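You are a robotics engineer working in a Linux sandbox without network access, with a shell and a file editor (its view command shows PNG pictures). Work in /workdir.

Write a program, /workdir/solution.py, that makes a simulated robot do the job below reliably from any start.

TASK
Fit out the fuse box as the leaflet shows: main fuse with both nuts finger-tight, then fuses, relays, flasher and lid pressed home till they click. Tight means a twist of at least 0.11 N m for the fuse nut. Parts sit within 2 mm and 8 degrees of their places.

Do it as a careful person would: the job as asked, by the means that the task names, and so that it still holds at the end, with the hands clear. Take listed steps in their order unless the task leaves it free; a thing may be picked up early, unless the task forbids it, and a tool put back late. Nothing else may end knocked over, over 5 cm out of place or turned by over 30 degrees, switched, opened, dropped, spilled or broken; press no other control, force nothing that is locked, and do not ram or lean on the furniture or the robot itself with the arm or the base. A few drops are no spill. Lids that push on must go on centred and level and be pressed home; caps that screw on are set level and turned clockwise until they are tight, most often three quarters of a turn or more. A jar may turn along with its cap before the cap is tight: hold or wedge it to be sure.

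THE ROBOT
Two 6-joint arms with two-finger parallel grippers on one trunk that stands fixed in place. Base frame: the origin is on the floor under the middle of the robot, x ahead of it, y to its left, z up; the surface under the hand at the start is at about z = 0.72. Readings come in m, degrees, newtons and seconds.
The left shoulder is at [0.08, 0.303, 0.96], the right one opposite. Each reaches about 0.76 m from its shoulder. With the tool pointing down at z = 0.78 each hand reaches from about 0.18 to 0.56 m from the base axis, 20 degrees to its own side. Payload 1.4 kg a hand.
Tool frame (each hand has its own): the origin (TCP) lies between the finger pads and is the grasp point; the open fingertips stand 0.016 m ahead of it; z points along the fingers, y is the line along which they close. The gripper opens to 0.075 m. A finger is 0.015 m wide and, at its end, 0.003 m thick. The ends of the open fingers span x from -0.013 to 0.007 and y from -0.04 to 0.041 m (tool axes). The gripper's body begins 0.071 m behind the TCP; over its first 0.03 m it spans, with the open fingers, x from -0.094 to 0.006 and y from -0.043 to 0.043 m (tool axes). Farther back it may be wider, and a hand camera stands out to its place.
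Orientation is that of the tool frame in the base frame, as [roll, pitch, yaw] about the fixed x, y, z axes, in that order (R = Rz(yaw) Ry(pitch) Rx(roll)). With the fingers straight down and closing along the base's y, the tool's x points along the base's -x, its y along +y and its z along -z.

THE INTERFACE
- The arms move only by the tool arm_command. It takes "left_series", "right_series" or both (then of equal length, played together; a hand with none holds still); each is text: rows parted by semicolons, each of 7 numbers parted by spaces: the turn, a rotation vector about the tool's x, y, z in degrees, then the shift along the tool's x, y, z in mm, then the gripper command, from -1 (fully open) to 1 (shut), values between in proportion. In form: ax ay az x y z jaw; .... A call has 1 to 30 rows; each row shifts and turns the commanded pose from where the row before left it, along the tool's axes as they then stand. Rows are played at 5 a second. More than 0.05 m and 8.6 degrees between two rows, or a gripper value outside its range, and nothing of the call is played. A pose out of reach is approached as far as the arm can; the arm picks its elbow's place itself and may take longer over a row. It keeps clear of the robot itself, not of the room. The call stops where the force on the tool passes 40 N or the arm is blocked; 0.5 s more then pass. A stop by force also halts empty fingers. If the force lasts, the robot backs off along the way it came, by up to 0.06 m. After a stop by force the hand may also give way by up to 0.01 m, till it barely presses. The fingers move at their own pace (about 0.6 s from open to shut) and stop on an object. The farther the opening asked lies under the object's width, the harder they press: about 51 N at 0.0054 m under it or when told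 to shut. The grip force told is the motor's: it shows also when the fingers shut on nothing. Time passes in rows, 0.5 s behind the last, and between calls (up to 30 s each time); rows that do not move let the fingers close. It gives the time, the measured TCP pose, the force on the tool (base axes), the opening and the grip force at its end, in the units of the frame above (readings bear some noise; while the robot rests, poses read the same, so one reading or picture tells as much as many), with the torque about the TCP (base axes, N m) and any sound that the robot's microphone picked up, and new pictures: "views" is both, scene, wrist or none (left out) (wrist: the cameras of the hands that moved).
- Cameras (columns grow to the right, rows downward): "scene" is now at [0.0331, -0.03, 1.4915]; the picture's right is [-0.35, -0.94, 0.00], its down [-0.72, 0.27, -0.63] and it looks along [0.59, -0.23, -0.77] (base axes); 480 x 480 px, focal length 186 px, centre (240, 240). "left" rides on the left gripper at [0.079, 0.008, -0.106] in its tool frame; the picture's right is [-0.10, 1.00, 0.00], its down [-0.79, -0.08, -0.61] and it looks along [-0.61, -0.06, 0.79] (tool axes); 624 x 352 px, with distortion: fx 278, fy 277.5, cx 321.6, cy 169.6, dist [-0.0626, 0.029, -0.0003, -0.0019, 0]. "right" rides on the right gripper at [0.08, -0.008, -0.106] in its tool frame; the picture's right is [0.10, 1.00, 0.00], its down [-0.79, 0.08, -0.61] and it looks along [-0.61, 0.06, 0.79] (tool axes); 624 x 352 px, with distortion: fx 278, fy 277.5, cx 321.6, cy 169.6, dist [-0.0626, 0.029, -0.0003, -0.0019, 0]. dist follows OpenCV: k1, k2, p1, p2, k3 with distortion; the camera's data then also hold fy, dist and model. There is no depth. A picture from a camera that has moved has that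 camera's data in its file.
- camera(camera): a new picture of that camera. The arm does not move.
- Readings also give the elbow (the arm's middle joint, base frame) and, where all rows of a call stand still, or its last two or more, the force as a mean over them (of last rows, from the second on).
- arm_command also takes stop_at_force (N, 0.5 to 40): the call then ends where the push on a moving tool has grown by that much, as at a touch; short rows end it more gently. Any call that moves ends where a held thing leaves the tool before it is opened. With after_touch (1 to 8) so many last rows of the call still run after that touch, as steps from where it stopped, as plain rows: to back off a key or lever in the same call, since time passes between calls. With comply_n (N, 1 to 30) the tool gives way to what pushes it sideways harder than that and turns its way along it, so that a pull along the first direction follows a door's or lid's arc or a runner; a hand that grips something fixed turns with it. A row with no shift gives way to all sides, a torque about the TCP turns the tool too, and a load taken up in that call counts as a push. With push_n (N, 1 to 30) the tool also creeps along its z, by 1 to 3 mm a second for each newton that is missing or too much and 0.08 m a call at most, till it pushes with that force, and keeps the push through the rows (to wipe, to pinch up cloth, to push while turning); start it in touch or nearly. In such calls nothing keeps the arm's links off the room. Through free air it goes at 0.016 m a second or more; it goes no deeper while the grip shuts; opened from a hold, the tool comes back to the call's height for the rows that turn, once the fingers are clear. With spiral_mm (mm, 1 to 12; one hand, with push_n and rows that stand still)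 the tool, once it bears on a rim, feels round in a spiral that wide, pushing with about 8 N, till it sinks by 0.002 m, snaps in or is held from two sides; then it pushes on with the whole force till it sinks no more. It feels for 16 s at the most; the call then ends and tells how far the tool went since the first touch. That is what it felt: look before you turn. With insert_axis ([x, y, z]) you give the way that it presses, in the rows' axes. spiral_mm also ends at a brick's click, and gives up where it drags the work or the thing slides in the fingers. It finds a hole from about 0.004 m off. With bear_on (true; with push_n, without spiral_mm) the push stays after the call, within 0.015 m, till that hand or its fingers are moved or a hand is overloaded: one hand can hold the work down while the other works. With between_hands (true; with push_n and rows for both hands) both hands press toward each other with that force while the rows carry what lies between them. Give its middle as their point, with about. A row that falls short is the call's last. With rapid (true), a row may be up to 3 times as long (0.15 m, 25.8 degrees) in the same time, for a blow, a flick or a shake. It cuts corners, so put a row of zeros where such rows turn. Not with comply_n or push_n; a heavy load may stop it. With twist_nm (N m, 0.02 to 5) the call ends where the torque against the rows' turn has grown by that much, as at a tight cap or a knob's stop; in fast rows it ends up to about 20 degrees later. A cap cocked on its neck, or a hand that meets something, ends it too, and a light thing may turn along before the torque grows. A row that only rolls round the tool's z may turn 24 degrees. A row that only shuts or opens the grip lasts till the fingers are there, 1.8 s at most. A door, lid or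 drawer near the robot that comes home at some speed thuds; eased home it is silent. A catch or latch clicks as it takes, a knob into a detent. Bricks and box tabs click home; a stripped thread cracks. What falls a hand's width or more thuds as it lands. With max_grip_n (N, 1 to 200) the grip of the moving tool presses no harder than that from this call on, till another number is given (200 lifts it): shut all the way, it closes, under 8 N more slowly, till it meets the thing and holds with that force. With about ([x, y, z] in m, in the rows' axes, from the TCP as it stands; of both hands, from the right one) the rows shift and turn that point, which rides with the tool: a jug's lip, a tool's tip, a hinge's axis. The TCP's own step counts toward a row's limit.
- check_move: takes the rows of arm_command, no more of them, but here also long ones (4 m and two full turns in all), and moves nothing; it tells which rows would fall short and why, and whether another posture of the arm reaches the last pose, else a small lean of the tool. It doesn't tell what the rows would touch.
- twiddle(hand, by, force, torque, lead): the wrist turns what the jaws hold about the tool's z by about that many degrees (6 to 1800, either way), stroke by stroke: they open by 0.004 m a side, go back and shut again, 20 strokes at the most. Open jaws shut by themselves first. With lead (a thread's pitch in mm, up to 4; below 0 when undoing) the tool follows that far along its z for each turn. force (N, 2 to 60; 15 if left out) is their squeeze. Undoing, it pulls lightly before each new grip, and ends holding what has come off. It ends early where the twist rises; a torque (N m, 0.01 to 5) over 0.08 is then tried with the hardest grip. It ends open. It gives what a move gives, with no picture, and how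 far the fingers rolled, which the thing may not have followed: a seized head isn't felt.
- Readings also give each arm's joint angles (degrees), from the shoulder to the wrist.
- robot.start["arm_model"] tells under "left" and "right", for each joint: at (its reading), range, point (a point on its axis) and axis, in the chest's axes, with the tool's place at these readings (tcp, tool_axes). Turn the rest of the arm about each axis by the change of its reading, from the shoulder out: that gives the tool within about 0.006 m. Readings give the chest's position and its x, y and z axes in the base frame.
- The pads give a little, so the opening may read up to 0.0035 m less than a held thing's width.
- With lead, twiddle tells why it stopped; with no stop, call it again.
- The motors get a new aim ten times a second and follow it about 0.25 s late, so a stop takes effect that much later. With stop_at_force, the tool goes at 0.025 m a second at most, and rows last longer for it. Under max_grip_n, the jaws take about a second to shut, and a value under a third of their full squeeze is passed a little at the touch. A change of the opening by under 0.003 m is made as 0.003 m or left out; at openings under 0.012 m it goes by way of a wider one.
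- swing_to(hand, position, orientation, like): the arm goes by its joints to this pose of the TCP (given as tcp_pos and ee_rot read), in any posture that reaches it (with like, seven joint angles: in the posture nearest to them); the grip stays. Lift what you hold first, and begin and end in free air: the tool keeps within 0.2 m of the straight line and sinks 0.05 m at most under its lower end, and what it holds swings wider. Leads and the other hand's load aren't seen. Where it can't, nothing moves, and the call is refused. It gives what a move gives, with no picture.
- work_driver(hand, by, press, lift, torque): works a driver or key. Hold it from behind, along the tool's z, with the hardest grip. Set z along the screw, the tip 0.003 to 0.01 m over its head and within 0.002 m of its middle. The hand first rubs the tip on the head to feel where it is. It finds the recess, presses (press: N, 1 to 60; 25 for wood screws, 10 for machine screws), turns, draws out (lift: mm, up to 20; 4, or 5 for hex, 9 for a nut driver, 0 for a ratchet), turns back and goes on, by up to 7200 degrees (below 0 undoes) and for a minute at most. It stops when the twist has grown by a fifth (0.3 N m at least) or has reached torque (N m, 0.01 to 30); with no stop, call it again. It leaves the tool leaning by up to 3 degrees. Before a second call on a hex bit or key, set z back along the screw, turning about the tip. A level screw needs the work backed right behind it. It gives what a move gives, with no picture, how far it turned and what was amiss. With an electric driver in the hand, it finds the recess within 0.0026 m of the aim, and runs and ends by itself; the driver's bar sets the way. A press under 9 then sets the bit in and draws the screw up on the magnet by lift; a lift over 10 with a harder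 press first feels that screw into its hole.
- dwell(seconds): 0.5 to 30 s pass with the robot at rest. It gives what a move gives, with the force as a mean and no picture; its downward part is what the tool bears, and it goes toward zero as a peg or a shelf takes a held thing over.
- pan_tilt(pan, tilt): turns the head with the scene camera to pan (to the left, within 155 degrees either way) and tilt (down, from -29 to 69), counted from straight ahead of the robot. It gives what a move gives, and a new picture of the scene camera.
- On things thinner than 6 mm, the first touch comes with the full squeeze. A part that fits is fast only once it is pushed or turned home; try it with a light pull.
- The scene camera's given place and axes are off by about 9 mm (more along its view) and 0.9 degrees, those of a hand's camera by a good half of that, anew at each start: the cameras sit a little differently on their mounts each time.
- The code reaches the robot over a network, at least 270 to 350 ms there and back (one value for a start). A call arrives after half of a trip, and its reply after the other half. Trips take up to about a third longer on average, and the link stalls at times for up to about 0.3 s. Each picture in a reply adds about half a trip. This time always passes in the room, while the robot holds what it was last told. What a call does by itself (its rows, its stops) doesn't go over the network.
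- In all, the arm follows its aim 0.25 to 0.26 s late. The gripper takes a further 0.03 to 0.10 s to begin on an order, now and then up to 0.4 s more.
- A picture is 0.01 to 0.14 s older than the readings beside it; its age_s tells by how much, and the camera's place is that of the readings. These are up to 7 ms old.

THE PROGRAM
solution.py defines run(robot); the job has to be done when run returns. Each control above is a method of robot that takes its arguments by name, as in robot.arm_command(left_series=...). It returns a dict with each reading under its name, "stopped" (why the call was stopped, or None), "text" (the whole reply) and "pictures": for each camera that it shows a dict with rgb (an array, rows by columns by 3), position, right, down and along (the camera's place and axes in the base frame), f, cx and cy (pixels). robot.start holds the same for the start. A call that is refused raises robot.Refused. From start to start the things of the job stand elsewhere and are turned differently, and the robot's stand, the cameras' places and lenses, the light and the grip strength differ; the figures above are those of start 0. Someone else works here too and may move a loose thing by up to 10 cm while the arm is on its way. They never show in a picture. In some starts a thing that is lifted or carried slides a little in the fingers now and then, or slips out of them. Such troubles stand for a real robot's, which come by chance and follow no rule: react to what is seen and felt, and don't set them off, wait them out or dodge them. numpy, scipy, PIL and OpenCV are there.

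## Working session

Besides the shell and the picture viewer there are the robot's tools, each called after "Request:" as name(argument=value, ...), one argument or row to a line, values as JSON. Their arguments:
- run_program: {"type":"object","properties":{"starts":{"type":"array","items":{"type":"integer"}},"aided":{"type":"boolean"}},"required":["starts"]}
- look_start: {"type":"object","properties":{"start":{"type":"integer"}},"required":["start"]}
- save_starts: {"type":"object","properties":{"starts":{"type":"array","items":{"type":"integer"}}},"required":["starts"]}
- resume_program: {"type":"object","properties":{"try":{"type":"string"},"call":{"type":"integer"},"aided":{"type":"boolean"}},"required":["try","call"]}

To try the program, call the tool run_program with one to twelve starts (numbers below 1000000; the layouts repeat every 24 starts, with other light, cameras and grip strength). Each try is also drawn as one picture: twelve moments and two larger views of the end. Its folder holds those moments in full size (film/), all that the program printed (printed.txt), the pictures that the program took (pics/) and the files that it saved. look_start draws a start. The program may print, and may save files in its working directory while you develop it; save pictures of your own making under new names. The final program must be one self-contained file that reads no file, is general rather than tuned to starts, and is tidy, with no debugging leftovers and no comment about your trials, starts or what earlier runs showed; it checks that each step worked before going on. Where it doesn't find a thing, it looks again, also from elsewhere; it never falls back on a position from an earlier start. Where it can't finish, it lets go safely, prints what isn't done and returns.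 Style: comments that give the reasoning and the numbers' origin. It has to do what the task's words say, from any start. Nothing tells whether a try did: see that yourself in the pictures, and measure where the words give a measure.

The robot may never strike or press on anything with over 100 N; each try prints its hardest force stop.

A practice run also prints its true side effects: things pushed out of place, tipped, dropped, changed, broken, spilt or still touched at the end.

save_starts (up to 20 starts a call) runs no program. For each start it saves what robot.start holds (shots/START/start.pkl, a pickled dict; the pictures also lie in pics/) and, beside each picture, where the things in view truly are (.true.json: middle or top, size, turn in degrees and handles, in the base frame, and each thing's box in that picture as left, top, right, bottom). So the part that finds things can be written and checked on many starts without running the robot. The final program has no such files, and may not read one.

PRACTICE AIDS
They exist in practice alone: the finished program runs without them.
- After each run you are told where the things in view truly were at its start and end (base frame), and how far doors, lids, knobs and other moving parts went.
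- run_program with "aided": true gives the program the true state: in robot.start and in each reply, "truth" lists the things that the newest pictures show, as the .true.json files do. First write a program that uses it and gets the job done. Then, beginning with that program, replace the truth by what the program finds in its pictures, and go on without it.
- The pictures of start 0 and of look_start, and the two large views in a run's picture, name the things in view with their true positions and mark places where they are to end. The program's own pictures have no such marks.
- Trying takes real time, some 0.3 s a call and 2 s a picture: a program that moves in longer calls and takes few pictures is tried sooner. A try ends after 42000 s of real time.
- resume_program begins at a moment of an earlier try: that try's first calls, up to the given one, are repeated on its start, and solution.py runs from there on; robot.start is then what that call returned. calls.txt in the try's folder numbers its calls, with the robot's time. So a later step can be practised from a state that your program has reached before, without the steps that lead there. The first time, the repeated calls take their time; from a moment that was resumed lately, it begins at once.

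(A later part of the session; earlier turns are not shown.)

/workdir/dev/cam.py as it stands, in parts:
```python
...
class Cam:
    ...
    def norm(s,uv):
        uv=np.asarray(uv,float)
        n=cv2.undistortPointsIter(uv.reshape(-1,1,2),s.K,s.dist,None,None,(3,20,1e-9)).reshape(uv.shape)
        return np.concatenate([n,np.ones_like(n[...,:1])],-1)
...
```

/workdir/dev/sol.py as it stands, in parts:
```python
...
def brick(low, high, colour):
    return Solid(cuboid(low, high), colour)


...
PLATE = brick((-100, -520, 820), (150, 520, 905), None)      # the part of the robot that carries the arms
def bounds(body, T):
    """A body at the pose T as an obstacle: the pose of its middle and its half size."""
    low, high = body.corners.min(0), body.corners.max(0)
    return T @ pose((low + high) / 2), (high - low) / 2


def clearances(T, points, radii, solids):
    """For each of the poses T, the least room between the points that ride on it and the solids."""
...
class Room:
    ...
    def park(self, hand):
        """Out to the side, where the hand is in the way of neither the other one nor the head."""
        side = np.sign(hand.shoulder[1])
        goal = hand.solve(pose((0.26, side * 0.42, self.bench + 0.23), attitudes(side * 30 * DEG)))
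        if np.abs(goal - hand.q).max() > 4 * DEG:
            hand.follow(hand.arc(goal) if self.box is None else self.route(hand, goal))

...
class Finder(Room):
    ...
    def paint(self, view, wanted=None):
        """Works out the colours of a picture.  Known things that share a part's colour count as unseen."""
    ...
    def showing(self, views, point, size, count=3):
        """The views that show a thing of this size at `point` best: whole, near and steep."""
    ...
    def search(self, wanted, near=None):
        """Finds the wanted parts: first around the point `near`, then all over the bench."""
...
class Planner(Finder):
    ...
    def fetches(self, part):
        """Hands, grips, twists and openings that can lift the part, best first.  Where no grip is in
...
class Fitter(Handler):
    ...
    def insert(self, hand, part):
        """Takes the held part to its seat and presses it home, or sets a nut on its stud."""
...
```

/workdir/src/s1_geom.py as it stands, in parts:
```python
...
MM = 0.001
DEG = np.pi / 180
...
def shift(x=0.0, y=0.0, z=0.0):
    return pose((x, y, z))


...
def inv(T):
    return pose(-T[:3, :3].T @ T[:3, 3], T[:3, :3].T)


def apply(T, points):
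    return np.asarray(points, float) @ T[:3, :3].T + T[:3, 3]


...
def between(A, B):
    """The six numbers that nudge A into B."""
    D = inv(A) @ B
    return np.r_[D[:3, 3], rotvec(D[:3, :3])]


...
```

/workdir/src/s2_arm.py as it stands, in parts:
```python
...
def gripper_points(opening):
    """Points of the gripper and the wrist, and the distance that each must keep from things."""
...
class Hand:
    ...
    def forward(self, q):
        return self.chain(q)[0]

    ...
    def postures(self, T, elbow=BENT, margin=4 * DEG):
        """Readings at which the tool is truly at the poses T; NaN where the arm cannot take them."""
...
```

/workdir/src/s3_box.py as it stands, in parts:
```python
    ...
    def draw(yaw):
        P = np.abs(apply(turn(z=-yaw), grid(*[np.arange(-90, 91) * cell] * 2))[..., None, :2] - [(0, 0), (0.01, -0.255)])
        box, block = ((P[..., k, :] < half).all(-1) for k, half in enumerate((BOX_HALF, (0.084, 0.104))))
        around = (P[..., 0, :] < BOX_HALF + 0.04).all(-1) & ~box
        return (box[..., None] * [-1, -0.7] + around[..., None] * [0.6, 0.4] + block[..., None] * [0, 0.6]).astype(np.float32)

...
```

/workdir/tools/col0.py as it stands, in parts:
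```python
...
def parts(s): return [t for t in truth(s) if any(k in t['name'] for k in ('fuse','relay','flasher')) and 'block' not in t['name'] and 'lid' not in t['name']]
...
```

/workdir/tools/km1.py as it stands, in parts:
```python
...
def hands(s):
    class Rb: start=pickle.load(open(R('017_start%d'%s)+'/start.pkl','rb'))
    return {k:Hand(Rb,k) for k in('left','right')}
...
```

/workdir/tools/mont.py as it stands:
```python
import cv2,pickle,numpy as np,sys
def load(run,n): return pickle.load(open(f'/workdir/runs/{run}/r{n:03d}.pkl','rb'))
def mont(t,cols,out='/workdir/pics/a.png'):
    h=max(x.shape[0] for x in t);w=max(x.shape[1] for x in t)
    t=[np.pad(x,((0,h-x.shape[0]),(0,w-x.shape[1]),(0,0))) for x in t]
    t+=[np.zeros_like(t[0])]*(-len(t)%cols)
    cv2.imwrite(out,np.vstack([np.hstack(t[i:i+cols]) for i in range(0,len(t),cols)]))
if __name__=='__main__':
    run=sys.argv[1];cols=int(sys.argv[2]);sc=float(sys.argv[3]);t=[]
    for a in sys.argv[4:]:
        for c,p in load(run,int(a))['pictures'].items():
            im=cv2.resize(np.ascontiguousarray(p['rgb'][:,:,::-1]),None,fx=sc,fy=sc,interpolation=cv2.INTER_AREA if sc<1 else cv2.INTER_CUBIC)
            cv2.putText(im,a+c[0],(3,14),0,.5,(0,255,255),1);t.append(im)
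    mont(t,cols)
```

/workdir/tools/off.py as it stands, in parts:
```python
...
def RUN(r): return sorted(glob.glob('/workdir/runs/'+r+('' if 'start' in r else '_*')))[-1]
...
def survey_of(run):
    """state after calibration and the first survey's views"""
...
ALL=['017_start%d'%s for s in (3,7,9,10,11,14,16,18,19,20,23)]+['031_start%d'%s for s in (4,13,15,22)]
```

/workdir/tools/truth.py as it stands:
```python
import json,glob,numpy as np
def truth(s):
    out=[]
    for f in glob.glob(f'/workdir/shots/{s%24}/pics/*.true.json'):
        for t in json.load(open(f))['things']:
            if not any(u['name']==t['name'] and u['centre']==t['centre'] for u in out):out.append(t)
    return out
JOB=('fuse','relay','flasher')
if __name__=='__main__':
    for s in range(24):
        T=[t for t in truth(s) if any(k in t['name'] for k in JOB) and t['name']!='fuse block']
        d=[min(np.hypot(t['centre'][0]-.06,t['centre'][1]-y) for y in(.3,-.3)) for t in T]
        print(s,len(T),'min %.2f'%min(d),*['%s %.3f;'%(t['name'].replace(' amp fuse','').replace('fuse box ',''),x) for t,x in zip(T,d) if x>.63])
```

```bash
cd /workdir; cat src/s8_work.py src/s9_fit.py src/dbg.py dev/e12.py
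```

```text
# ---------------------------------------------------------------- handling

class Handler(Planner):
    def shut(self, hand, width):
        """Closes the fingers; tells whether they hold something of this width.  The pads give by up to 3.5 mm."""
        hand.jaw = 1.0
        hand.play([hand.command] * 3)
        log('shut', hand.side, hand.opening, '%.4f' % width)  #DBG
        return width - 3.5 * MM < hand.opening < width + 2 * MM

    def holding(self, hand):
        return hand.load is not None and hand.opening > np.ptp(hand.load.kind.body.corners, axis=0).min() - 3.5 * MM

    def lower(self, hand, T, within=0.5 * MM):
        """Brings the fingers down until they or their load touch, at about the pose T."""
        way = hand.lever((0, 0, TIP))[1]
        hand.settle(pose(way / way[2] * 2 * MM) @ T, within=within, scale=(1, 1, 0.5))
        hand.dip(2.0)

    def withdraw(self, hand, distance=0.04):
        """Straight up at first, to get clear of the neighbours; a stretched arm has to draw in as well."""
        start = hand.tool()
        for rise in (0.4 * distance, 0.15 * distance, 0.0):
            corner, end = shift(z=rise) @ start, backed(shift(z=rise) @ start, distance - rise)
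            if not np.isnan(hand.postures(np.array([corner, end]), STRETCHED - 3 * DEG, 1.5 * DEG)).any():
                return hand.follow(hand.line(corner) + hand.line(end, start=hand.solve(corner, STRETCHED - 4 * DEG, DEG)))
        hand.follow(hand.arc(hand.q + np.array([0, -6, 6, 0, 0, 0]) * DEG))        # the shoulder up, the elbow in

    def pick(self, hand, part, grip, opening, twist=0.0):
        def goal():
            return part.T @ pose(R=rot(grip.up * twist)) @ grip.G

        log('PICK', part.name, hand.side, grip.up, grip.G[:3, 1], '%.0f %.0f' % (grip.lean / DEG, twist / DEG), '%.4f %.4f' % (grip.depth, opening))  #DBG
        hand.set_opening(opening)
        planned = goal()
        self.travel(hand, hand.solve(backed(planned, 0.035)))
        if self.locate(part, self.look(hand)) < 0.25 and not part.doubted:
            part.doubted = True        # if it is found here again, it was only glare
            raise Trouble("the %s is not where it was" % part.name)
        if part.kind.name == "flasher":        # it may have rolled, which does not matter to the grip
            roll = turn(z=heading(part.kind.up(part.T)) - heading(grip.up)) if abs(grip.up[2]) < 0.5 else np.eye(4)
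            grip = Grip(part.kind, roll[:3, :3] @ grip.up, roll[:3, :3] @ grip.G[:3, 1], grip.lean, grip.depth, grip.out)
        if (np.abs(between(planned, goal())) > np.array([15, 15, 15, 30, 30, 30]) * U6).any():
            raise Trouble("the %s lies otherwise than it seemed" % part.name)
        hand.go(backed(goal(), 8 * MM))
        hand.settle(backed(goal(), 8 * MM), within=1.5 * MM)
        self.locate(part, self.look(hand), read=False)
        if grip.touch:
            self.lower(hand, goal())
        else:
            hand.settle(goal(), scale=(1, 1, 0.7))
        if not self.shut(hand, grip.width):
            hand.set_opening(opening)
            raise Trouble("the fingers missed the " + part.name)
        grasp = inv(hand.tool()) @ part.T @ pose(R=rot(grip.up * twist))
        hand.load, hand.grip, part.doubted = part, inv(grip.G), False
        hand.grip[0, 3] = grasp[0, 3]
        if not grip.touch:
            hand.grip[2, 3] = grasp[2, 3]
        self.withdraw(hand)
        self.in_hand(hand, [self.look(hand)], [1.5, 0.3, 0.6, 1, 2, 1])

    def lay(self, hand, P):
        part, T = hand.load, P @ inv(hand.grip)
        log('LAY', part.name, P[:3, 3], part.kind.up(P))  #DBG
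        self.travel(hand, hand.solve(shift(z=0.03) @ T))
        hand.go(shift(z=4 * MM) @ T)
        self.lower(hand, T, 1.2 * MM)
        part.T = pose((hand.tool() @ hand.grip - P)[:3, 3] * (1, 1, 0)) @ P
        hand.set_opening(hand.opening + 0.012)
        hand.load = None
        self.withdraw(hand)

    def hand_over(self, giver, fitting):
        taker, part = self.other(giver), giver.load
        P, grip = self.meeting(giver, taker, fitting)
        if P is None:
            raise Trouble("no handover was found for the " + part.name)
        log('MEET', P[:3, 3], (P @ inv(giver.grip))[:3, 2], (P @ grip.G)[:3, 2], grip.G[:3, 1], '%.0f' % (grip.lean / DEG))  #DBG
        self.travel(giver, giver.solve(P @ inv(giver.grip)))
        self.in_hand(giver, [self.look(giver)], [1.5, 0.3, 0.6, 1, 2, 1])
        taker.set_opening(grip.width + 0.01)
        P = giver.tool() @ giver.grip
        self.travel(taker, taker.solve(P @ grip.G @ shift(z=-0.05)), alone=False)
        taker.go(P @ grip.G @ shift(z=-0.02))
        taker.settle(P @ grip.G @ shift(z=-0.02), within=1.5 * MM)
        view = self.look(taker)
        Q, _ = fit_edges(part.kind.shape, P, [view], np.array([2, 2, 2, 1, 1, 1]) * U6, covers=self.fingers(), reach=4)
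        Q = read_print(part.kind, Q, [view])
        log('seen by taker', (Q - P)[:3, 3] @ taker.tool()[:3, :3] / MM, between(P, Q)[3:] / DEG, '%.2f' % _); shot(view, [(part.kind.shape, Q)], 'pre')  #DBG
        if np.linalg.norm(between(P, Q)[3:]) > 30 * DEG:
            giver.grip = inv(giver.tool()) @ Q
            raise Trouble("the %s is held the wrong way round" % part.name)
        taker.go(Q @ grip.G @ shift(z=-3 * MM))
        taker.settle(Q @ grip.G)
        if not self.shut(taker, grip.width):
            taker.set_opening(grip.width + 0.01)
            raise Trouble("the %s hand missed the %s" % (taker.side, part.name))
        giver.set_opening(giver.opening + 0.012)
        taker.play([taker.command])
        taker.load, taker.grip, giver.load = part, inv(grip.G), None
        taker.grip[[0, 2], 3] = (inv(taker.tool()) @ Q)[[0, 2], 3]
        giver.go(giver.tool() @ shift(z=-0.025))
        giver.set_opening(0.06)
        self.in_hand(taker, [self.look(taker), giver.view()], [1.5, 0.3, 1.5, 1, 3, 1])
        giver.go(giver.tool() @ shift(z=-0.025))

    def bring(self, part):
        """Gets the part into a hand that can fit it."""
        fitting = self.fitting_grips(part)
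        if not fitting:
            raise Trouble("no grip can fit the " + part.name)
        for _ in range(4):
            way = self.direct(part, fitting)
            if way is not None:
                hand, grip, opening = way
                self.pick(hand, part, grip, opening)
                if grip.up[2] > 0.5:
                    return hand
                self.hand_over(hand, fitting)
                return self.other(hand)
            options, fetches = [], self.fetches(part)
            for hand in self.hands:
                for cost, _, grip, twist, opening in [option for option in fetches if option[1] is hand][:4]:
                    options.append((cost + self.staging(part, hand, grip.G, fitting)[0], hand, grip, opening, twist))
            if not options:
                raise Trouble("no grip can lift the " + part.name)
            _, hand, grip, opening, twist = min(options, key=lambda option: option[0])
            self.pick(hand, part, grip, opening, twist)
            self.put_down(hand, fitting)
        raise Trouble("the %s could not be brought to its seat" % part.name)

    def put_down(self, hand, fitting):
        P = self.staging(hand.load, hand, inv(hand.grip), fitting)[1]
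        if P is None:
            raise Trouble("there is no place for the " + hand.load.name)
        self.lay(hand, P)


# ---------------------------------------------------------------- fitting

# Where a part does not go in, it is tried this far (mm) from where it seems to belong.  The slots take
# a part from about 1 mm off along x, and 1.7 mm along y.
PROBES = [(0, 0), (0, 0), (1.3, 0), (-1.3, 0), (0, 1.5), (0, -1.5), (2.6, 0), (-2.6, 0)]
FORCES = (12.0, 22.0, 32.0)        # push fits go home at 5 to 25 N
NUT_GRIP = 30.0                    # with this squeeze the fingers slip over a nut's corners at 0.2 N m or more


class Fitter(Handler):
    def height(self, hand, seat):
        """How far the held part is above its seat, by the box's marks."""
        view = self.look(hand)
        P = inv(self.box_in(view) @ seat) @ view.tool @ hand.grip
        log('at', between(np.eye(4), P) / U6, hand.force, hand.heard); shot(view, [(hand.load.kind.shape, view.tool @ hand.grip)], 'at')  #DBG
        return P[2, 3]

    def aim(self, hand, seat, point):
        """Steers the held part by the box's marks to just above its seat, and lowers it until it touches."""
        way = hand.lever(point)[1]
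        above = shift(z=hand.load.kind.entry) @ seat @ inv(hand.grip)
        hand.go(shift(z=4 * MM) @ self.box @ above, learn=False)
        hand.settle(lambda view: pose(way / way[2] * 2 * MM) @ self.box_in(view) @ above, point, scale=(1, 1, 0.5))
        hand.dip(3.0)

    def clicked(self, hand):
        return "snap" in hand.heard or "click" in hand.heard

    def push_in(self, hand, seat, point):
        """Presses the held part down for as long as it gives way; returns its height above the seat."""
        kind, height = hand.load.kind, self.height(hand, seat)
        rest = THREAD * (kind.name == "nut")
        for force in (3.0, 3.0, 5.0) if kind.name in ("main", "nut") else (5.0, *FORCES):
            hand.press(shift(z=-np.clip(height - rest, 0, 8 * MM)) @ hand.tool(), point, -force * UP)
            log('pressed', force, hand.force)  #DBG
            hand.ease()
            if not self.holding(hand):
                raise Trouble("the %s slipped from the fingers" % hand.load.name)
            height = self.height(hand, seat)
            if self.clicked(hand) or (kind.name in ("main", "nut") and height < rest + 1.5 * MM):
                break
        return height

    def insert(self, hand, part):
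        """Takes the held part to its seat and presses it home, or sets a nut on its stud."""
        kind, seat = part.kind, self.seating(hand, part, inv(hand.grip), hand.opening)[1]
        if seat is None:
            raise Trouble("the %s is badly held" % part.name)
        self.travel(hand, hand.solve(shift(z=kind.entry + 0.012) @ self.box @ seat @ inv(hand.grip)))
        self.in_hand(hand, [self.look(hand)], [1.0, 0.3, 0.6, 1, 2, 1])
        checkpoint(self, 'above ' + part.name)  #DBG
        rest, hand.heard = THREAD * (kind.name == "nut"), ""
        for attempt, (dx, dy) in enumerate(PROBES):
            point = apply(hand.grip, (0, 0, kind.shape.low[2]))
            self.aim(hand, shift(dx * MM, dy * MM) @ seat, point)
            height = self.push_in(hand, seat, point)
            if self.clicked(hand) or height < rest + 0.4 * (kind.entry - rest):
                break
            # It stands on the box, which tells its height.  One camera cannot tell how far along its line
            # of sight the part is, so that is where the error lies.
            ray = hand.grip[:3, 3] - hand.eye[:3, 3]
            hand.grip[:3, 3] += ray * np.clip(kind.entry - height, -4 * MM, 4 * MM) / (hand.tool()[2, :3] @ ray)
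            log('ray', hand.grip[:3, 3] / MM)  #DBG
        else:
            raise Trouble("the %s did not go in" % part.name)
        hand.set_opening(hand.opening + RELEASE)
        hand.load, part.T, part.fitted = None, self.box @ shift(z=rest) @ seat, True
        self.withdraw(hand, 0.03)
        shot(hand.view(), [(kind.shape, part.T)], 'done')  #DBG

    def turn_nut(self, hand, path, step):
        """Grips the nut at the first pose and turns it to the last, `step` poses at a time.  Tells whether
        it held still, so that its corners began to prise the fingers open."""
        hand.settle(shift(z=0.6 * NUT_LIFT) @ path[0], within=1.5 * MM)
        hand.settle(lambda view: self.box_in(view) @ inv(self.box) @ path[0], within=0.9 * MM)
        hand.jaw = 1.0
        hand.play([hand.command] * 4, max_grip_n=NUT_GRIP)
        if not 10.5 * MM < hand.opening < 15.5 * MM:
            raise Trouble("the fingers missed the nut")
        least = hand.opening
        for k in range(1, len(path), step):
            postures = [hand.solve(T) for T in path[k:k + step]]
            hand.follow(postures, learn=False, push=2.0)
            least, lag = min(least, hand.opening), postures[-1][5] - hand.q[5]
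            log('  turn', k * 5, '%.4f' % hand.opening, '%.2f' % (lag / DEG), hand.force, hand.heard)  #DBG
            if hand.opening > least + 0.6 * MM and lag > 0.7 * DEG:
                return True
        return False

    def screw(self, hand, part):
        """Runs a nut down its stud, stroke by stroke, until it has twice in a row withstood the fingers."""
        turned, held = 0.0, 0
        while held < 2:
            if turned > 11 * 2 * np.pi:
                raise Trouble("the %s does not tighten" % part.name)
            height = max(0.0, THREAD - PITCH * turned / (2 * np.pi))
            path = self.stroke(hand, part, height)
            if path is None:
                raise Trouble("the %s cannot be turned" % part.name)
            log('stroke %.0f' % (turned / DEG), len(path) * 5 - 5, hand.solve(path[0]) / DEG, hand.solve(path[-1]) / DEG)  #DBG
            part.T = self.box @ shift(z=height) @ part.seat
            hand.set_opening(NUT_OPENING)
            self.turn_back(hand, shift(z=NUT_LIFT) @ path[0])
            stuck = self.turn_nut(hand, path, 3 if height < 1.5 * MM else 12)
            held = held + 1 if stuck else 0
            turned += 0 if stuck else max(1, round((len(path) - 1) / 12)) * 60 * DEG
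        hand.set_opening(NUT_OPENING)
        hand.play([hand.command], max_grip_n=200)
        part.T = self.box @ part.seat
        self.withdraw(hand, 0.03)

    def turn_back(self, hand, T):
        """Lifts the fingertips to their place in T and turns the tool about them."""
        tip = apply(T, (0, 0, TIP))
        start, end = hand.solve(pose(tip - apply(hand.tool(), (0, 0, TIP))) @ hand.tool()), hand.solve(T)
        hand.follow([hand.solve(pose(tip, hand.tool(q)[:3, :3]) @ shift(z=-TIP)) for q in [start] + hand.arc(end, start)])

    def recover(self, part):
        """After a mishap: hands clear, the part back on the bench, and a new look for it."""
        for hand in sorted(self.hands, key=lambda hand: hand.load is not None):
            if hand.load is not None and not self.holding(hand):
                part.T, hand.load = hand.tool() @ hand.grip, None
            if self.room(hand, hand.tool())[0] < 0.02 or np.linalg.norm(hand.tool()[:3, 3] - self.other(hand).tool()[:3, 3]) < 0.08:
                self.withdraw(hand)
        for hand in self.hands:
            if hand.load is not None:
                part.T = hand.tool() @ hand.grip
                self.put_down(hand, self.fitting_grips(part))
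        if not part.fitted:
            near, part.T = None if part.T is None else part.T[:3, 3], None
            self.search([part], near)

    def fit(self, part):
        for attempt in range(6):
            try:
                if attempt:
                    self.recover(part)
                if part.T is None:
                    raise Trouble("the %s was not found" % part.name)
                if not part.fitted:
                    hand = self.bring(part)
                    self.insert(hand, part)
                if part.kind.name == "nut":
                    self.screw(hand, part)
                return True
            except Trouble as trouble:
                print(trouble)
                log('TROUBLE', trouble)  #DBG
        return False

    def prepare(self):
        for hand in self.hands:
            self.park(hand)
        self.find_box()
        for hand in self.nearest_first(self.box[:3, 3]):
            self.study_box(hand)
        checkpoint(self, 'calibrated')  #DBG
        self.search(self.parts)
        checkpoint(self, 'found')  #DBG
import pickle as _pk, os as _os, time as _time, sys as _sys  #DBG
np.set_printoptions(precision=2, suppress=True, linewidth=220)  #DBG
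_D = dict(n=0, calls=0, f=None, t=None, t0=_time.time(), on=_os.path.exists('.link'), sim=0)  #DBG
def log(*a):  #DBG
    if not _D['on']: return print(*a) if _os.environ.get('V') else None  #DBG
    if _D['f'] is None: _D['f'] = open('log.txt', 'w')  #DBG
    print('[%d %d %.0f]' % (_D['calls'], _D['n'], _D['sim']), *a, file=_D['f'], flush=True)  #DBG
def trace(h, r):  #DBG
    if not _D['on']: return  #DBG
    if _D['t'] is None: _D['t'] = open('trace.txt', 'w')  #DBG
    _D['calls'] += 1; _D['sim'] = r['time']; _D['truth'] = r.get('truth')  #DBG
    extra = [l for l in r['text'].splitlines() if not l.startswith(('left_', 'right_', 'time', 'chest', 'head')) and 'joints allow' not in l]  #DBG
    print(_D['calls'], r['time'], '%.0f/%.0f' % (_time.time() - _D['t0'], _time.process_time()), _sys._getframe(2).f_code.co_name, h.side[0], 'tip', apply(h.tool(), (0, 0, TIP)) / MM, 'q', h.q / DEG, 'F', h.force, 'M', h.moment, 'op', h.opening, h.grip_force, r['stopped'] or '', *extra, file=_D['t'], flush=True)  #DBG
def keep_view(v):  #DBG
    if not _D['on']: return  #DBG
    _D['n'] += 1; v.n = _D['n']; d = dict(v.__dict__); d['side'] = d.pop('hand').side if 'hand' in d else 'scene'  #DBG
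    d['rgb'] = cv2.imencode('.png', v.rgb)[1]; d['free'] = cv2.imencode('.png', v.free)[1]; d['truth'] = _D.get('truth')  #DBG
    _os.makedirs('v', exist_ok=True); _pk.dump(d, open('v/%04d.pkl' % _D['n'], 'wb'))  #DBG
def load_view(run, n):  #DBG
    v = View.__new__(View); v.__dict__ = _pk.load(open('%s/v/%04d.pkl' % (run, n), 'rb'))  #DBG
    v.rgb = cv2.imdecode(v.rgb, -1); v.free = cv2.imdecode(v.free, -1); return v  #DBG
def draw(v, shapes, centre=None, size=60, zoom=4, text=''):  #DBG
    c = v.project(shapes[0][1][:3, 3] if centre is None else centre)  #DBG
    im = cv2.warpAffine(v.rgb[:, :, ::-1], np.array([[zoom, 0, zoom * (size / 2 - c[0])], [0, zoom, zoom * (size / 2 - c[1])]]), (int(size * zoom),) * 2, flags=cv2.INTER_CUBIC)  #DBG
    im = np.ascontiguousarray(np.clip(im * float(np.clip(150 / (np.percentile(im, 80) + 1), 1, 2.2)), 0, 255).astype(np.uint8))  #DBG
    for k, (shape, T) in enumerate(shapes):  #DBG
        for p in (v.project(apply(T, visible_edges(shape, T, v, ())[0])) - c + size / 2) * zoom:  #DBG
            cv2.circle(im, tuple(int(x) for x in np.clip(p, -1e4, 1e4) * 8), 6, [(255, 255, 0), (255, 0, 255), (0, 255, 0)][k % 3], -1, cv2.LINE_AA, 3)  #DBG
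    cv2.putText(im, text, (3, 13), 0, .42, (0, 255, 255), 1); return im  #DBG
class _P(_pk.Pickler):  #DBG
    def persistent_id(self, o):  #DBG
        if o is _D.get('robot', 0): return 'robot'  #DBG
        if isinstance(o, type) and globals().get(o.__name__) is o and o.__module__ == View.__module__: return 'c' + o.__name__  #DBG
        if isinstance(o, Kind): return 'k' + [k for k, v in KINDS.items() if v is o][0]  #DBG
        if isinstance(o, np.ndarray) and o.ndim > 1 and o.shape[:2] == (352, 624): return 'none'  #DBG
class _U(_pk.Unpickler):  #DBG
    def persistent_load(self, p): return _D.get('robot') if p == 'robot' else None if p == 'none' else KINDS[p[1:]] if p[0] == 'k' else globals()[p[1:]]  #DBG
def checkpoint(obj, name):  #DBG
    if not _D['on']: return  #DBG
    _D['robot'] = obj.robot; _os.makedirs('cp', exist_ok=True); log('checkpoint', name)  #DBG
    _P(open('cp/%09.1f_%s.pkl' % (_D['sim'], name.replace(' ', '_')), 'wb')).dump(obj)  #DBG
def restore(robot, path=None):  #DBG
    import glob; _D['robot'] = robot  #DBG
    if path is None:  #DBG
        c = glob.glob('/workdir/runs/*_start%s/cp/*.pkl' % _os.getcwd().split('start')[-1])  #DBG
        path = min(sorted(c)[::-1], key=lambda f: round(abs(float(f.split('/')[-1].split('_')[0]) - robot.start['time']), 1))  #DBG
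    log('restore', path, robot and robot.start['time']); obj = _U(open(path, 'rb')).load()  #DBG
    for h in obj.hands if robot else (): q = h.q; h.read(robot.start); log('drift', (h.q - q) / DEG)  #DBG
    return obj  #DBG
_S = []  #DBG
def shot(v, shapes, text='', centre=None, size=None):  #DBG
    if not _D['on']: return  #DBG
    if size is None: size = float(np.clip(2.6 * 278 * (shapes[0][0].high - shapes[0][0].low).max() / np.linalg.norm(shapes[0][1][:3, 3] - v.centre), 60, 400))  #DBG
    _os.makedirs('s', exist_ok=True); _S.append(0)  #DBG
    cv2.imwrite('s/%04d.jpg' % len(_S), cv2.resize(draw(v, shapes, centre, size, 240.01 / size, '%d%s %s' % (v.n, v.hand.side[0], text)), (240, 240)))  #DBG

def run(robot):
    s = int(_os.getcwd().split('start')[-1]); r = Fitter(robot); r.prepare()
    for k in {0: [3, 5, 8], 1: [4, 6, 17], 2: [8, 7, 9], 3: [17, 0, 1]}[s % 4]:
        p = r.parts[k]; ok = r.fit(p); log('RESULT', p.name, ok); checkpoint(r, 'done ' + p.name)
        if not ok: break
        if k == 17: break
```

```bash
cd /workdir; cat tools/off.py tools/ed tools/build; cat /tmp/c1.py; grep -h "would meet" runs/031_start*/trace.txt | cut -c1-420 | head -8; grep -c "would meet" runs/031_start*/trace.txt
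```

```text
import sys,glob,pickle,re,time;sys.path[:0]=['/workdir/dev','/workdir/tools']
from sol import *
import sol
from mont import mont
def RUN(r): return sorted(glob.glob('/workdir/runs/'+r+('' if 'start' in r else '_*')))[-1]
def state(run,name,k=0): return sol.restore(None,sorted(glob.glob(RUN(run)+'/cp/*%s*.pkl'%name))[k])
def views(r,run,ns):
    V=[]
    for n in ns:
        v=load_view(RUN(run),n)
        if v.side=='scene': continue
        v.hand=r.hands[v.side=='right'];V.append(v)
    return V
def survey_of(run):
    """state after calibration and the first survey's views"""
    if run.startswith('017'):
        import smos
        V,box,H=smos.survey_views(RUN(run))
        class Rb: start=pickle.load(open(RUN(run)+'/start.pkl','rb'))
        r=Fitter(Rb); r.hands=[H['left'],H['right']]; r.box=box
        for v in V: v.free=v.free.copy()
        return r,V
    L=open(RUN(run)+'/log.txt').read().splitlines(); k=[i for i,l in enumerate(L) if 'checkpoint calibrated' in l][0]
    a=int(L[k].split()[1]); b=int([l for l in L[k:] if ' cand ' in l][0].split()[1])
    r=state(run,'calibrated'); r.parts=parts_list(); return r,views(r,run,range(a+1,b+1))
ALL=['017_start%d'%s for s in (3,7,9,10,11,14,16,18,19,20,23)]+['031_start%d'%s for s in (4,13,15,22)]
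#!/bin/bash
# python from stdin with sub()/cut(), then build
cd /workdir; (echo "import sys;sys.path.insert(0,'tools');from sub import *"; cat) | python3 - && tools/build "$@"
#!/bin/bash
# tools/build [extra.py ...]  -> solution.py (debug);  tools/build final -> stripped
cd /workdir; export LC_ALL=C
if [ "$1" = final ]; then cat $(ls src/s[0-9]*.py | sort) | grep -v '#DBG$' > solution.py
else cat $(ls src/s[0-9]*.py | sort) src/dbg.py > dev/sol.py; cat dev/sol.py "$@" > solution.py; fi
import sys;sys.path.insert(0,'/workdir/tools')
from off import *
t=[]
steps = np.arange(-18, 19) * 0.5 * MM
def stat(g):
    g=np.log(cv2.blur(g.astype(np.float32),(15,1))+8)[:,16:21]; g=cv2.blur(g,(1,4))
    return np.max([np.minimum(g[c-7],g[c+7])-(g[c-1]+g[c+1])/2 for c in range(15,22)])
for run in ['031_start4','031_start13','031_start15','031_start22']:
    r=state(run,'found'); L=open(RUN(run)+'/log.txt').read().splitlines(); n=int([l for l in L if 'checkpoint found' in l][0].split()[1])
    V=views(r,run,range(26,min(n,80)+1))
    for p in r.parts[3:5]:
        for sign in (1,-1):
            rows=[]
            for v in V:
                c=apply(p.T,(0,0,sign*.011)); ray=v.centre-c; sl=sign*unit(ray)@p.T[:3,2]; uv=v.project(c)
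                if sl>.25 and ray@v.T[:3,2]<0 and v.sample(uv[None,None],v.free)[0,0]>0: rows.append((sl/np.linalg.norm(ray),v))
            rows.sort(key=lambda x:-x[0])
            for k in range(4):
                im=np.zeros((111,111,3),np.uint8)
                if k<len(rows):
                    q,v=rows[k]; r.paint(v,p); m=v.masked(r.unhidden(v,p.T[:3,3],[p])); T=evolve(functools.partial(agreement,p.kind.shape,views=[m]),p.T[None],np.array([1.5,1.5,0,0,0,3])*U6); s,T=r.sharpen(p.kind,T,[m],[2,2,.3,.3,.3,3])
                    g=v.sample(v.project(apply(T,grid(steps,steps,sign*.011)))); im=cv2.resize(g[:,:,::-1].astype(np.uint8),(111,111))
                    cv2.putText(im,'%.1f %.2f'%(q,stat(g.max(-1))),(2,12),0,.42,(255,255,255)); cv2.putText(im,'%.2f'%s,(2,108),0,.42,(255,255,255))
                t.append(im)
mont(t,16)
205 569.2 373/33 send l tip [179.54 -16.34 778.94] q [47.77 51.61 92.48 59.   56.88 51.54] F [ 2.1 -1.5 -0.9] M [0.01 0.01 0.04] op 0.0659 0.0  left hand out of reach, approached as far as the arm can: row 1 (row 1: the arm would meet the robot's body; short by 0.008 m and 1.0 degrees)
207 571.6 375/33 send l tip [179.59 -15.18 779.93] q [47.63 51.61 92.41 59.49 56.9  51.48] F [ 1.1 -1.5 -1.7] M [-0.03 -0.06  0.  ] op 0.0659 0.1  left hand out of reach, approached as far as the arm can: row 2 (row 2: the arm would meet the robot's body; short by 0.008 m and 0.0 degrees)
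227 645.7 435/49 send l tip [ 211.75 -158.47  738.01] q [  65.11   70.41   45.12   77.22   61.51 -114.91] F [ 0.6 -0.8  0.3] M [-0.04  0.01  0.01] op 0.0439 0.1  left hand out of reach, approached as far as the arm can: row 3 (row 3: the arm would meet the robot's body; short by 0.027 m and 3.0 degrees)
244 699.3 465/53 send r tip [ 199.71 -147.81  795.72] q [ 19.33   3.39 151.01  27.12  71.58  79.79] F [ 1.9  0.6 -0.7] M [-0.02  0.01  0.05] op 0.053 0.0  right hand out of reach, approached as far as the arm can: row 6 (row 6: the arm would meet the robot's body; short by 0.002 m and 4.0 degrees)
259 741.3 492/57 send r tip [ 197.61 -146.2   795.1 ] q [ 21.02   4.27 149.68  27.98  72.53  76.68] F [ 2.3  1.1 -0.2] M [-0.03  0.03 -0.01] op 0.053 0.2  right hand out of reach, approached as far as the arm can: row 4 (row 4: the arm would meet the robot's body; short by 0.001 m and 4.0 degrees)
274 782.0 519/60 send r tip [ 199.85 -151.93  789.91] q [  3.76  17.01 153.4   19.3   54.58  66.93] F [ 1.1  0.4 -1.6] M [-0.01 -0.02  0.02] op 0.053 0.0  right hand out of reach, approached as far as the arm can: row 1 (row 1: the arm would meet the robot's body; short by 0.002 m and 5.0 degrees)
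288 821.6 556/63 send r tip [ 195.35 -151.4   787.97] q [  5.59  17.99 151.58  21.29  55.79  62.32] F [ 1.2  0.3 -2. ] M [-0.04  0.05  0.03] op 0.053 0.0  right hand out of reach, approached as far as the arm can: row 30 (row 30: the arm would meet the robot's body; short by 0.002 m and 5.0 degrees)
302 861.3 589/66 send r tip [ 196.3  -152.27  788.25] q [  4.63  17.79 152.39  20.51  55.31  63.9 ] F [ 1.6  0.  -2.2] M [-0.05  0.01  0.05] op 0.053 0.0  right hand out of reach, approached as far as the arm can: row 30 (row 30: the arm would meet the robot's body; short by 0.002 m and 4.0 degrees)
runs/031_start13/trace.txt:0
runs/031_start15/trace.txt:2
runs/031_start22/trace.txt:6
runs/031_start4/trace.txt:2
```

```bash
cd /workdir; grep -h -B1 "other arm" runs/031_start*/trace.txt | cut -c1-330; grep -h "check_move" -r dev/*.py | head -3; cat tools/tfind.py
```

```text
    r = h.robot.check_move(**{h.side + '_series': ' '.join('%.3f' % v for v in (*d[3:] / DEG, *d[:3] / MM, h.jaw))})
import sys;sys.path.insert(0,'/workdir/tools')
from off import *
from truth import truth
t=[]
for run in sys.argv[1:] or ALL:
    r,V=survey_of(run); t0=time.time(); r.find_leaflet(V); r.detect(V,.25); t2=time.time()
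    T=truth(int(run.split('start')[-1])); o=[]
    for p in r.parts:
        if p.T is None: o.append('MISSING %s;'%p.name); t.append(np.zeros((88,88,3),np.uint8)); continue
        c=apply(p.T,(p.kind.shape.low+p.kind.shape.high)/2); th=min(T,key=lambda t:np.linalg.norm(t['centre']-c)); d=np.linalg.norm(th['centre']-c)/MM
        if p.score<.5 or 7<d<25: o.append('%s %.2f %s %.0f;'%(p.name,p.score,th['name'] if d<25 else '',d))
        v=(r.showing(V,p.T[:3,3],.01) or V)[0]; size=2.2*278*(p.kind.shape.high-p.kind.shape.low).max()/np.linalg.norm(v.centre-c)*(.6 if p.kind.name in('lid','main') else 1)
        t.append(cv2.resize(draw(v,[(p.kind.shape,p.T)],c,size,176/size),(88,88),interpolation=cv2.INTER_AREA))
    print(run[9:],'%.1fs'%(t2-t0),*o)
    pickle.dump((r.leaflet,[p.T for p in r.parts]),open('/workdir/dev/found%s.pkl'%run.split('start')[-1],'wb'))
mont(t,18)
```

```bash
cd /workdir; grep -h -B3 "other arm" runs/031_start*/log.txt | cut -c1-400 | head -20; grep -l "other arm" runs/0*/*.txt; cat > dev/e13.py <<'E'

def run(robot):
    r = Fitter(robot); rng = np.random.default_rng(0); out = []
    for h in r.hands: r.park(h)
    def row(A, B): d = between(A, B); return " ".join("%.4f" % v for v in (*d[3:] / DEG, *d[:3] / MM, 0))
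    while len(out) < 420:
        h = r.hands[len(out) % 2]
        q = rng.uniform(h.limits[:, 0] + .1, h.limits[:, 1] - .1); T = h.forward(q)
        if not (0.24 < T[0, 3] < 0.42 and 0.73 < T[2, 3] < 1.0 and abs(T[1, 3]) < .5 and T[1, 3] * h.shoulder[1] > -0.06 and T[2, 2] < 0.5): continue
        pts, rad = gripper_points(0.04)
        way = np.array([shift(-0.006 * k) @ T for k in range(25)])
        c = clearances(way, pts, rad, [bounds(PLATE, np.eye(4))]); Q = h.postures(way)
        if c[0] < 0.049 or c[-1] > 0.0 or np.isnan(Q[c > 0]).any(): continue
        up = shift(z=1.0 - T[2, 3]) @ T
        rows = [row(h.forward(h.command), shift(0.08) @ h.forward(h.command)), row(shift(0.08) @ h.forward(h.command), T)] + [row(a, b) for a, b in zip(way, way[1:])]
        try: t = robot.check_move(**{h.side + '_series': ';'.join(rows)})['text']
        except robot.Refused as e: t = 'REFUSED ' + str(e)
        out.append((h.side, way, t))
    _pk.dump(out, open('map.pkl', 'wb')); _pk.dump(robot.start, open('start.pkl', 'wb'))
E
tools/build dev/e13.py
```

```text
runs/017_start2/trace.txt
runs/026_start3/trace.txt
```

Request:
run_program(
  starts=[0],
)

```text
start 0: the program ran to its end; ended at 179 s after 422 calls; force stops 0; side effects: none; picture: runs/032_start0/film.png
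truly, at the start (base frame, m): main fuse middle [0.423, 0.041, 0.726], turned 75.0 degrees; ten amp fuse middle [0.687, -0.377, 0.722], turned -41.0 degrees; fifteen amp fuse middle [0.418, -0.273, 0.722], turned -97.0 degrees; ten amp fuse middle [0.31, -0.424, 0.722], turned 39.0 degrees; fifteen amp fuse middle [0.568, -0.593, 0.722], turned 131.0 degrees; twenty amp fuse middle [0.314, -0.215, 0.722], turned -153.0 degrees; horn relay middle [0.728, -0.453, 0.734], turned 116.0 degrees; fan relay middle [0.699, -0.281, 0.734], turned -164.0 degrees; pump relay middle [0.415, -0.172, 0.734], turned -63.0 degrees; flasher unit middle [0.475, -0.566, 0.734], turned -99.0 degrees; cartridge fuse middle [0.368, -0.27, 0.726], turned 63.0 degrees; fuse nut middle [0.445, -0.114, 0.725], turned -123.0 degrees; fuse nut middle [0.503, -0.306, 0.725], turned -139.0 degrees; fuse box lid middle [0.673, 0.062, 0.749], turned -178.0 degrees; fuse block middle [0.517, -0.439, 0.728], turned -100.0 degrees; short lead boot middle [0.596, 0.477, 0.728], turned 170.0 degrees
truly, at the end (base frame, m): main fuse middle [0.423, 0.041, 0.726], turned 75.0 degrees; ten amp fuse middle [0.687, -0.377, 0.722], turned -41.0 degrees; fifteen amp fuse middle [0.418, -0.273, 0.722], turned -97.0 degrees; twenty amp fuse middle [0.669, -0.528, 0.722], turned -92.0 degrees; ten amp fuse middle [0.31, -0.424, 0.722], turned 39.0 degrees; thirty amp fuse middle [0.712, -0.109, 0.722], turned -74.0 degrees; fifteen amp fuse middle [0.568, -0.593, 0.722], turned 131.0 degrees; five amp fuse middle [0.674, -0.088, 0.722], turned 121.0 degrees; twenty amp fuse middle [0.314, -0.215, 0.722], turned -153.0 degrees; horn relay middle [0.728, -0.453, 0.734], turned 116.0 degrees; fan relay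 middle [0.699, -0.281, 0.734], turned -164.0 degrees; pump relay middle [0.415, -0.172, 0.734], turned -63.0 degrees; flasher unit middle [0.475, -0.566, 0.734], turned -99.0 degrees; cartridge fuse middle [0.368, -0.27, 0.726], turned 63.0 degrees; cartridge fuse middle [0.676, -0.598, 0.726], turned 82.0 degrees; fuse nut middle [0.445, -0.114, 0.725], turned -123.0 degrees
```

```bash
cd /workdir; grep -h "other arm" runs/017_start2/trace.txt runs/026_start3/trace.txt | cut -c1-400; cat > /tmp/m.py <<'E'
import sys;sys.path.insert(0,'/workdir/tools')
from off import *
O=pickle.load(open(RUN('032')+'/map.pkl','rb'))
for o in O[:4]: print(o[2][:500]);print()
E
python3 /tmp/m.py
```

```text
5 22.3 16/1 send l tip [483.78 129.71 907.26] q [ 24.47  45.79  52.82  73.33  91.01 -23.08] F [-2.7  3.  -1.1] M [-0.18 -0.02  0.06] op 0.0749 0.1  left hand out of reach, approached as far as the arm can: row 16 (row 16: the arm would meet the other arm; short by 0.031 m and 5.0 degrees)
6 502.3 159/1 send r tip [477.27 -65.22 763.47] q [  35.31   50.81   77.5    49.4    91.42 -109.23] F [-3.2 -2.1 -0.3] M [-0.03 -0.06  0.  ] op 0.0222 0.2  right hand out of reach, approached as far as the arm can: row 1 (row 1: the arm would meet the other arm; short by 0.006 m and 1.0 degrees)
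left hand would fall short: row 2, 3, 4, 5, 6, 7, 8, 9, 10, 11, 12, 13, 14, 15, 16, 17, 18, 19, 20, 21, 22, 23, 24, 25, 26 (row 2: joint 6 at its end (1 is at the shoulder); short by 0.117 m and 62.0 degrees; no clear posture reaches the last pose from here)

right hand would fall short: row 20, 21, 22, 23, 24, 25, 26 (row 20: the arm would meet the robot's body; short by 0.005 m and 0.0 degrees; no clear posture reaches the last pose from here)

left hand would fall short: row 22, 23, 24, 25, 26 (row 22: the arm would meet the robot's body; short by 0.009 m and 0.0 degrees; no clear posture reaches the last pose from here; it does with the tool turned by [7.0, 17.0, -24.0] degrees about the base axes)

right hand would fall short: row 24, 25, 26 (row 24: the arm would meet the robot's body; short by 0.007 m and 0.0 degrees; no clear posture reaches the last pose from here; it does with the tool turned by [8.0, 7.0, -28.0] degrees about the base axes)
```

```bash
cd /workdir; cat > /tmp/m.py <<'E'
import sys;sys.path.insert(0,'/workdir/tools')
from off import *
O=pickle.load(open(RUN('032')+'/map.pkl','rb'))
B=[];why={}
for side,way,t in O:
    m=re.search(r'\(row (\d+): ([^;]*);',t)
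    if not m: why['none']=why.get('none',0)+1; continue
    k=int(m[1]); why[m[2][:30]+str(k<=2)]=why.get(m[2][:30]+str(k<=2),0)+1
    if k>2 and 'body' in m[2]: B.append(way[k-2])
print(why); B=np.array(B); pts,rad=gripper_points(0.04)
for P in [PLATE,brick((-100,-520,800),(175,520,930),None),brick((-100,-520,800),(160,520,920),None)]:
    c=clearances(B,pts,rad,[bounds(P,np.eye(4))])/MM; print(np.percentile(c,[0,5,25,50,75,95,100]))
c=clearances(B,pts,rad,[bounds(PLATE,np.eye(4))])/MM
S,half=bounds(PLATE,np.eye(4))
for k in np.argsort(-c)[:200:8]:
    W=apply(B[k],pts); d=np.linalg.norm((np.abs(W-S[:3,3])-half).clip(0),axis=1)-rad; j=d.argmin(); print('%.0f'%c[k],pts[j]/MM,rad[j]/MM,W[j]/MM)
E
python3 /tmp/m.py
```

```text
{'joint 6 at its end (1 is at thTrue': 7, "the arm would meet the robot'sFalse": 308, 'joint 6 at its end (1 is at thFalse': 5, 'none': 85, 'joint 4 at its end (1 is at thTrue': 12, 'joint 3 at its end (1 is at thFalse': 1, 'joint 4 at its end (1 is at thFalse': 2}
[-56.56 -38.96 -11.67  -1.06  11.12  25.21  46.13]
[-81.56 -63.63 -37.64 -26.49 -15.14  -1.25  11.86]
[-66.56 -50.62 -24.58 -11.96  -0.34  11.21  28.14]
46 [  6. -50. -62.] 6.0 [181.23 231.75 946.74]
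30 [  86.    0. -114.] 24.0 [ 179.4  -152.61  774.81]
25 [  6. -23.  16.] 0.0 [174.78 191.6  844.4 ]
21 [  6. -23.  16.] 0.0 [ 171.23 -152.82  837.85]
19 [ -44.    0. -240.] 48.0 [ 197.9  -120.85  952.19]
17 [  86.    0. -114.] 24.0 [185.14 130.02 798.45]
16 [  6. -23.  16.] 0.0 [165.79  73.01 857.61]
15 [  6. -50. -62.] 6.0 [168.43  58.5  914.41]
13 [-94. -50. -62.] 6.0 [ 169.35 -132.64  846.84]
12 [  6. -23.  16.] 0.0 [ 161.95 -179.1   831.  ]
11 [  86.    0. -114.] 24.0 [184.78 -68.57 834.57]
9 [  86.    0. -114.] 24.0 [183.42 254.11 851.93]
8 [  86.    0. -114.] 24.0 [135.78 179.3  937.42]
7 [ 6. 20. 16.] 0.0 [156.72 214.06 905.57]
5 [  86.    0. -114.] 24.0 [ 179.27 -388.77  818.13]
3 [-94.  50. -62.] 6.0 [ 159.29 -246.92  867.52]
3 [-94.  50. -62.] 6.0 [158.57 123.2  883.74]
1 [  86.    0. -114.] 24.0 [175.39 -58.45 884.44]
0 [  86.    0. -114.] 24.0 [ 174.22 -184.01  849.37]
-1 [-94.   -50.   -87.33] 6.0 [ 155.32 -360.42  899.95]
-2 [-63.14 -33.43 -31.57] 4.0 [152.35 -14.56 901.04]
-2 [  86.    0. -114.] 24.0 [171.89 104.91 870.13]
-3 [  86.    0. -114.] 24.0 [170.85  95.88 870.86]
-4 [  86.    0. -114.] 24.0 [ 169.57 -324.91  827.9 ]
-5 [  86.    0. -114.] 24.0 [ 168.86 -406.15  860.87]
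```

```bash
cd /workdir; tools/ed <<'E'
sub('s5','''PLATE = brick((-100, -520, 820), (150, 520, 905), None)      # the part of the robot that carries the arms
''','''PLATE = brick((-100, -520, 820), (150, 520, 905), None)      # the part of the robot that carries the arms
GUARD = brick((-100, -520, 795), (178, 520, 930), None)      # the controller stops a hand that enters this
''','bodies + [(PLATE, np.eye(4))]','bodies + [(GUARD, np.eye(4))]')
E
cat >> tools/off.py <<'E'
def found(run):
    r,V=survey_of(run); r.leaflet,T=pickle.load(open('/workdir/dev/found%s.pkl'%run.split('start')[-1],'rb'))
    for p,t in zip(r.parts,T): p.T=t
    return r,V
E
cat > /tmp/f.py <<'E'
import sys;sys.path.insert(0,'/workdir/tools')
from off import *
for run in ALL:
    r,V=found(run); o=[]
    for p in r.parts:
        if p.T is None: continue
        f=r.fetches(p); d=min(np.linalg.norm((p.T[:3,3]-h.shoulder)[:2]) for h in r.hands)
        if not f or f[0][0]>5: o.append('  %s d=%.0f box=%s up=%s %s'%(p.name,d/MM,(apply(inv(r.box),p.T[:3,3])/MM).round(),p.T[2,:3],'NONE' if not f else '%.1f lean %.0f tw %.0f'%(f[0][0],f[0][2].lean/DEG,f[0][3]/DEG)))
        p.T=r.box@p.seat
    print(run,*o,sep='\n')
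E
OMP_NUM_THREADS=1 python3 /tmp/f.py
```

```text
017_start3
  10 A fuse of slot 4 d=416 box=[ -15. -117.  -25.] up=[-0.06  0.99  0.13] NONE
017_start7
  30 A fuse of slot 5 d=420 box=[   5. -147.  -26.] up=[ 0.16  0.99 -0.02] NONE
017_start9
  5 A fuse of slot 7 d=690 box=[ 207. -253.  -25.] up=[ 0.  1. -0.] NONE
017_start10
  15 A fuse of slot 6 d=497 box=[  39. -105.  -21.] up=[0. 1. 0.] NONE
017_start11
  horn relay d=579 box=[  17. -128.  -26.] up=[ 0.3  -0.94 -0.15] NONE
  15 A fuse of slot 2 d=662 box=[  98. -110.  -25.] up=[ 0.  1. -0.] NONE
  10 A fuse of slot 4 d=444 box=[-85.  14. -25.] up=[ 0.  1. -0.] 6.4 lean 50 tw 25
  30 A fuse of slot 5 d=671 box=[180.  39. -25.] up=[0. 1. 0.] 7.0 lean 50 tw 38
  20 A fuse of slot 8 d=710 box=[ 183. -285.  -25.] up=[0. 1. 0.] NONE
017_start14
  15 A fuse of slot 6 d=631 box=[170. -17. -26.] up=[-0.  1. -0.] 6.2 lean 50 tw -25
017_start16
  40 A cartridge d=153 box=[-252. -227.  -22.] up=[ 1.  0. -0.] NONE
017_start18
  40 A cartridge d=690 box=[ 159. -300.  -22.] up=[ 1. -0. -0.] 7.7 lean 50 tw -38
  10 A fuse of slot 1 d=716 box=[ 165. -340.  -25.] up=[-0.  1.  0.] NONE
  20 A fuse of slot 3 d=696 box=[ 227. -253.  -25.] up=[-0.  1. -0.] 7.2 lean 50 tw 38
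  15 A fuse of slot 6 d=487 box=[  36. -138.  -27.] up=[-0.    1.   -0.01] NONE
017_start19
  left nut d=683 box=[132.  99. -23.] up=[-0.  0.  1.] 5.0 lean 50 tw 12
  20 A fuse of slot 8 d=431 box=[ -34. -111.  -22.] up=[ 0.17  0.98 -0.08] 6.7 lean 15 tw -38
017_start20
  10 A fuse of slot 1 d=399 box=[ -40. -370.  -27.] up=[0.11 0.99 0.09] NONE
  20 A fuse of slot 8 d=649 box=[161.  50. -25.] up=[-0.  1.  0.] NONE
  lid d=277 box=[-319.   16.   23.] up=[-0. -0.  1.] NONE
017_start23
  40 A cartridge d=665 box=[ 207. -172.  -22.] up=[ 1. -0.  0.] NONE
  20 A fuse of slot 3 d=496 box=[  38. -114.  -21.] up=[0.29 0.95 0.13] NONE
  10 A fuse of slot 4 d=425 box=[ -64. -303.  -11.] up=[ 0.14 -0.11 -0.98] NONE
031_start4
031_start13
  20 A fuse of slot 3 d=147 box=[-266. -218.  -25.] up=[-0.  1.  0.] NONE
031_start15
  30 A cartridge d=163 box=[-220. -287.  -22.] up=[1. 0. 0.] 5.5 lean -40 tw -38
031_start22
```

```bash
cd /workdir; cat > /tmp/g.py <<'E'
import sys;sys.path.insert(0,'/workdir/tools')
from off import *
HARD={'017_start3':[12],'017_start7':[13],'017_start9':[15],'017_start10':[14],'017_start11':[5,10,12,13,16],'017_start14':[14],'017_start16':[4],'017_start18':[4,9,11,14],'017_start19':[1,16],'017_start20':[9,16],'017_start23':[4,11,12],'031_start13':[11],'031_start15':[3]}
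if __name__=='__main__':
  t=[]
  for run,ks in HARD.items():
    r,V=found(run)
    for v in V: r.paint(v)
    for k in ks:
        p=r.parts[k]; v=(r.showing(V,p.T[:3,3],.01) or V)[0]; c=p.T[:3,3]; size=278*.1/np.linalg.norm(v.centre-c)
        t.append(cv2.resize(draw(v,[(p.kind.shape,p.T)],c,size,230/size,'%s %d'%(run[9:],k)),(230,230)))
  mont(t,6)
E
OMP_NUM_THREADS=1 python3 /tmp/g.py
```

```text
(no output)
```

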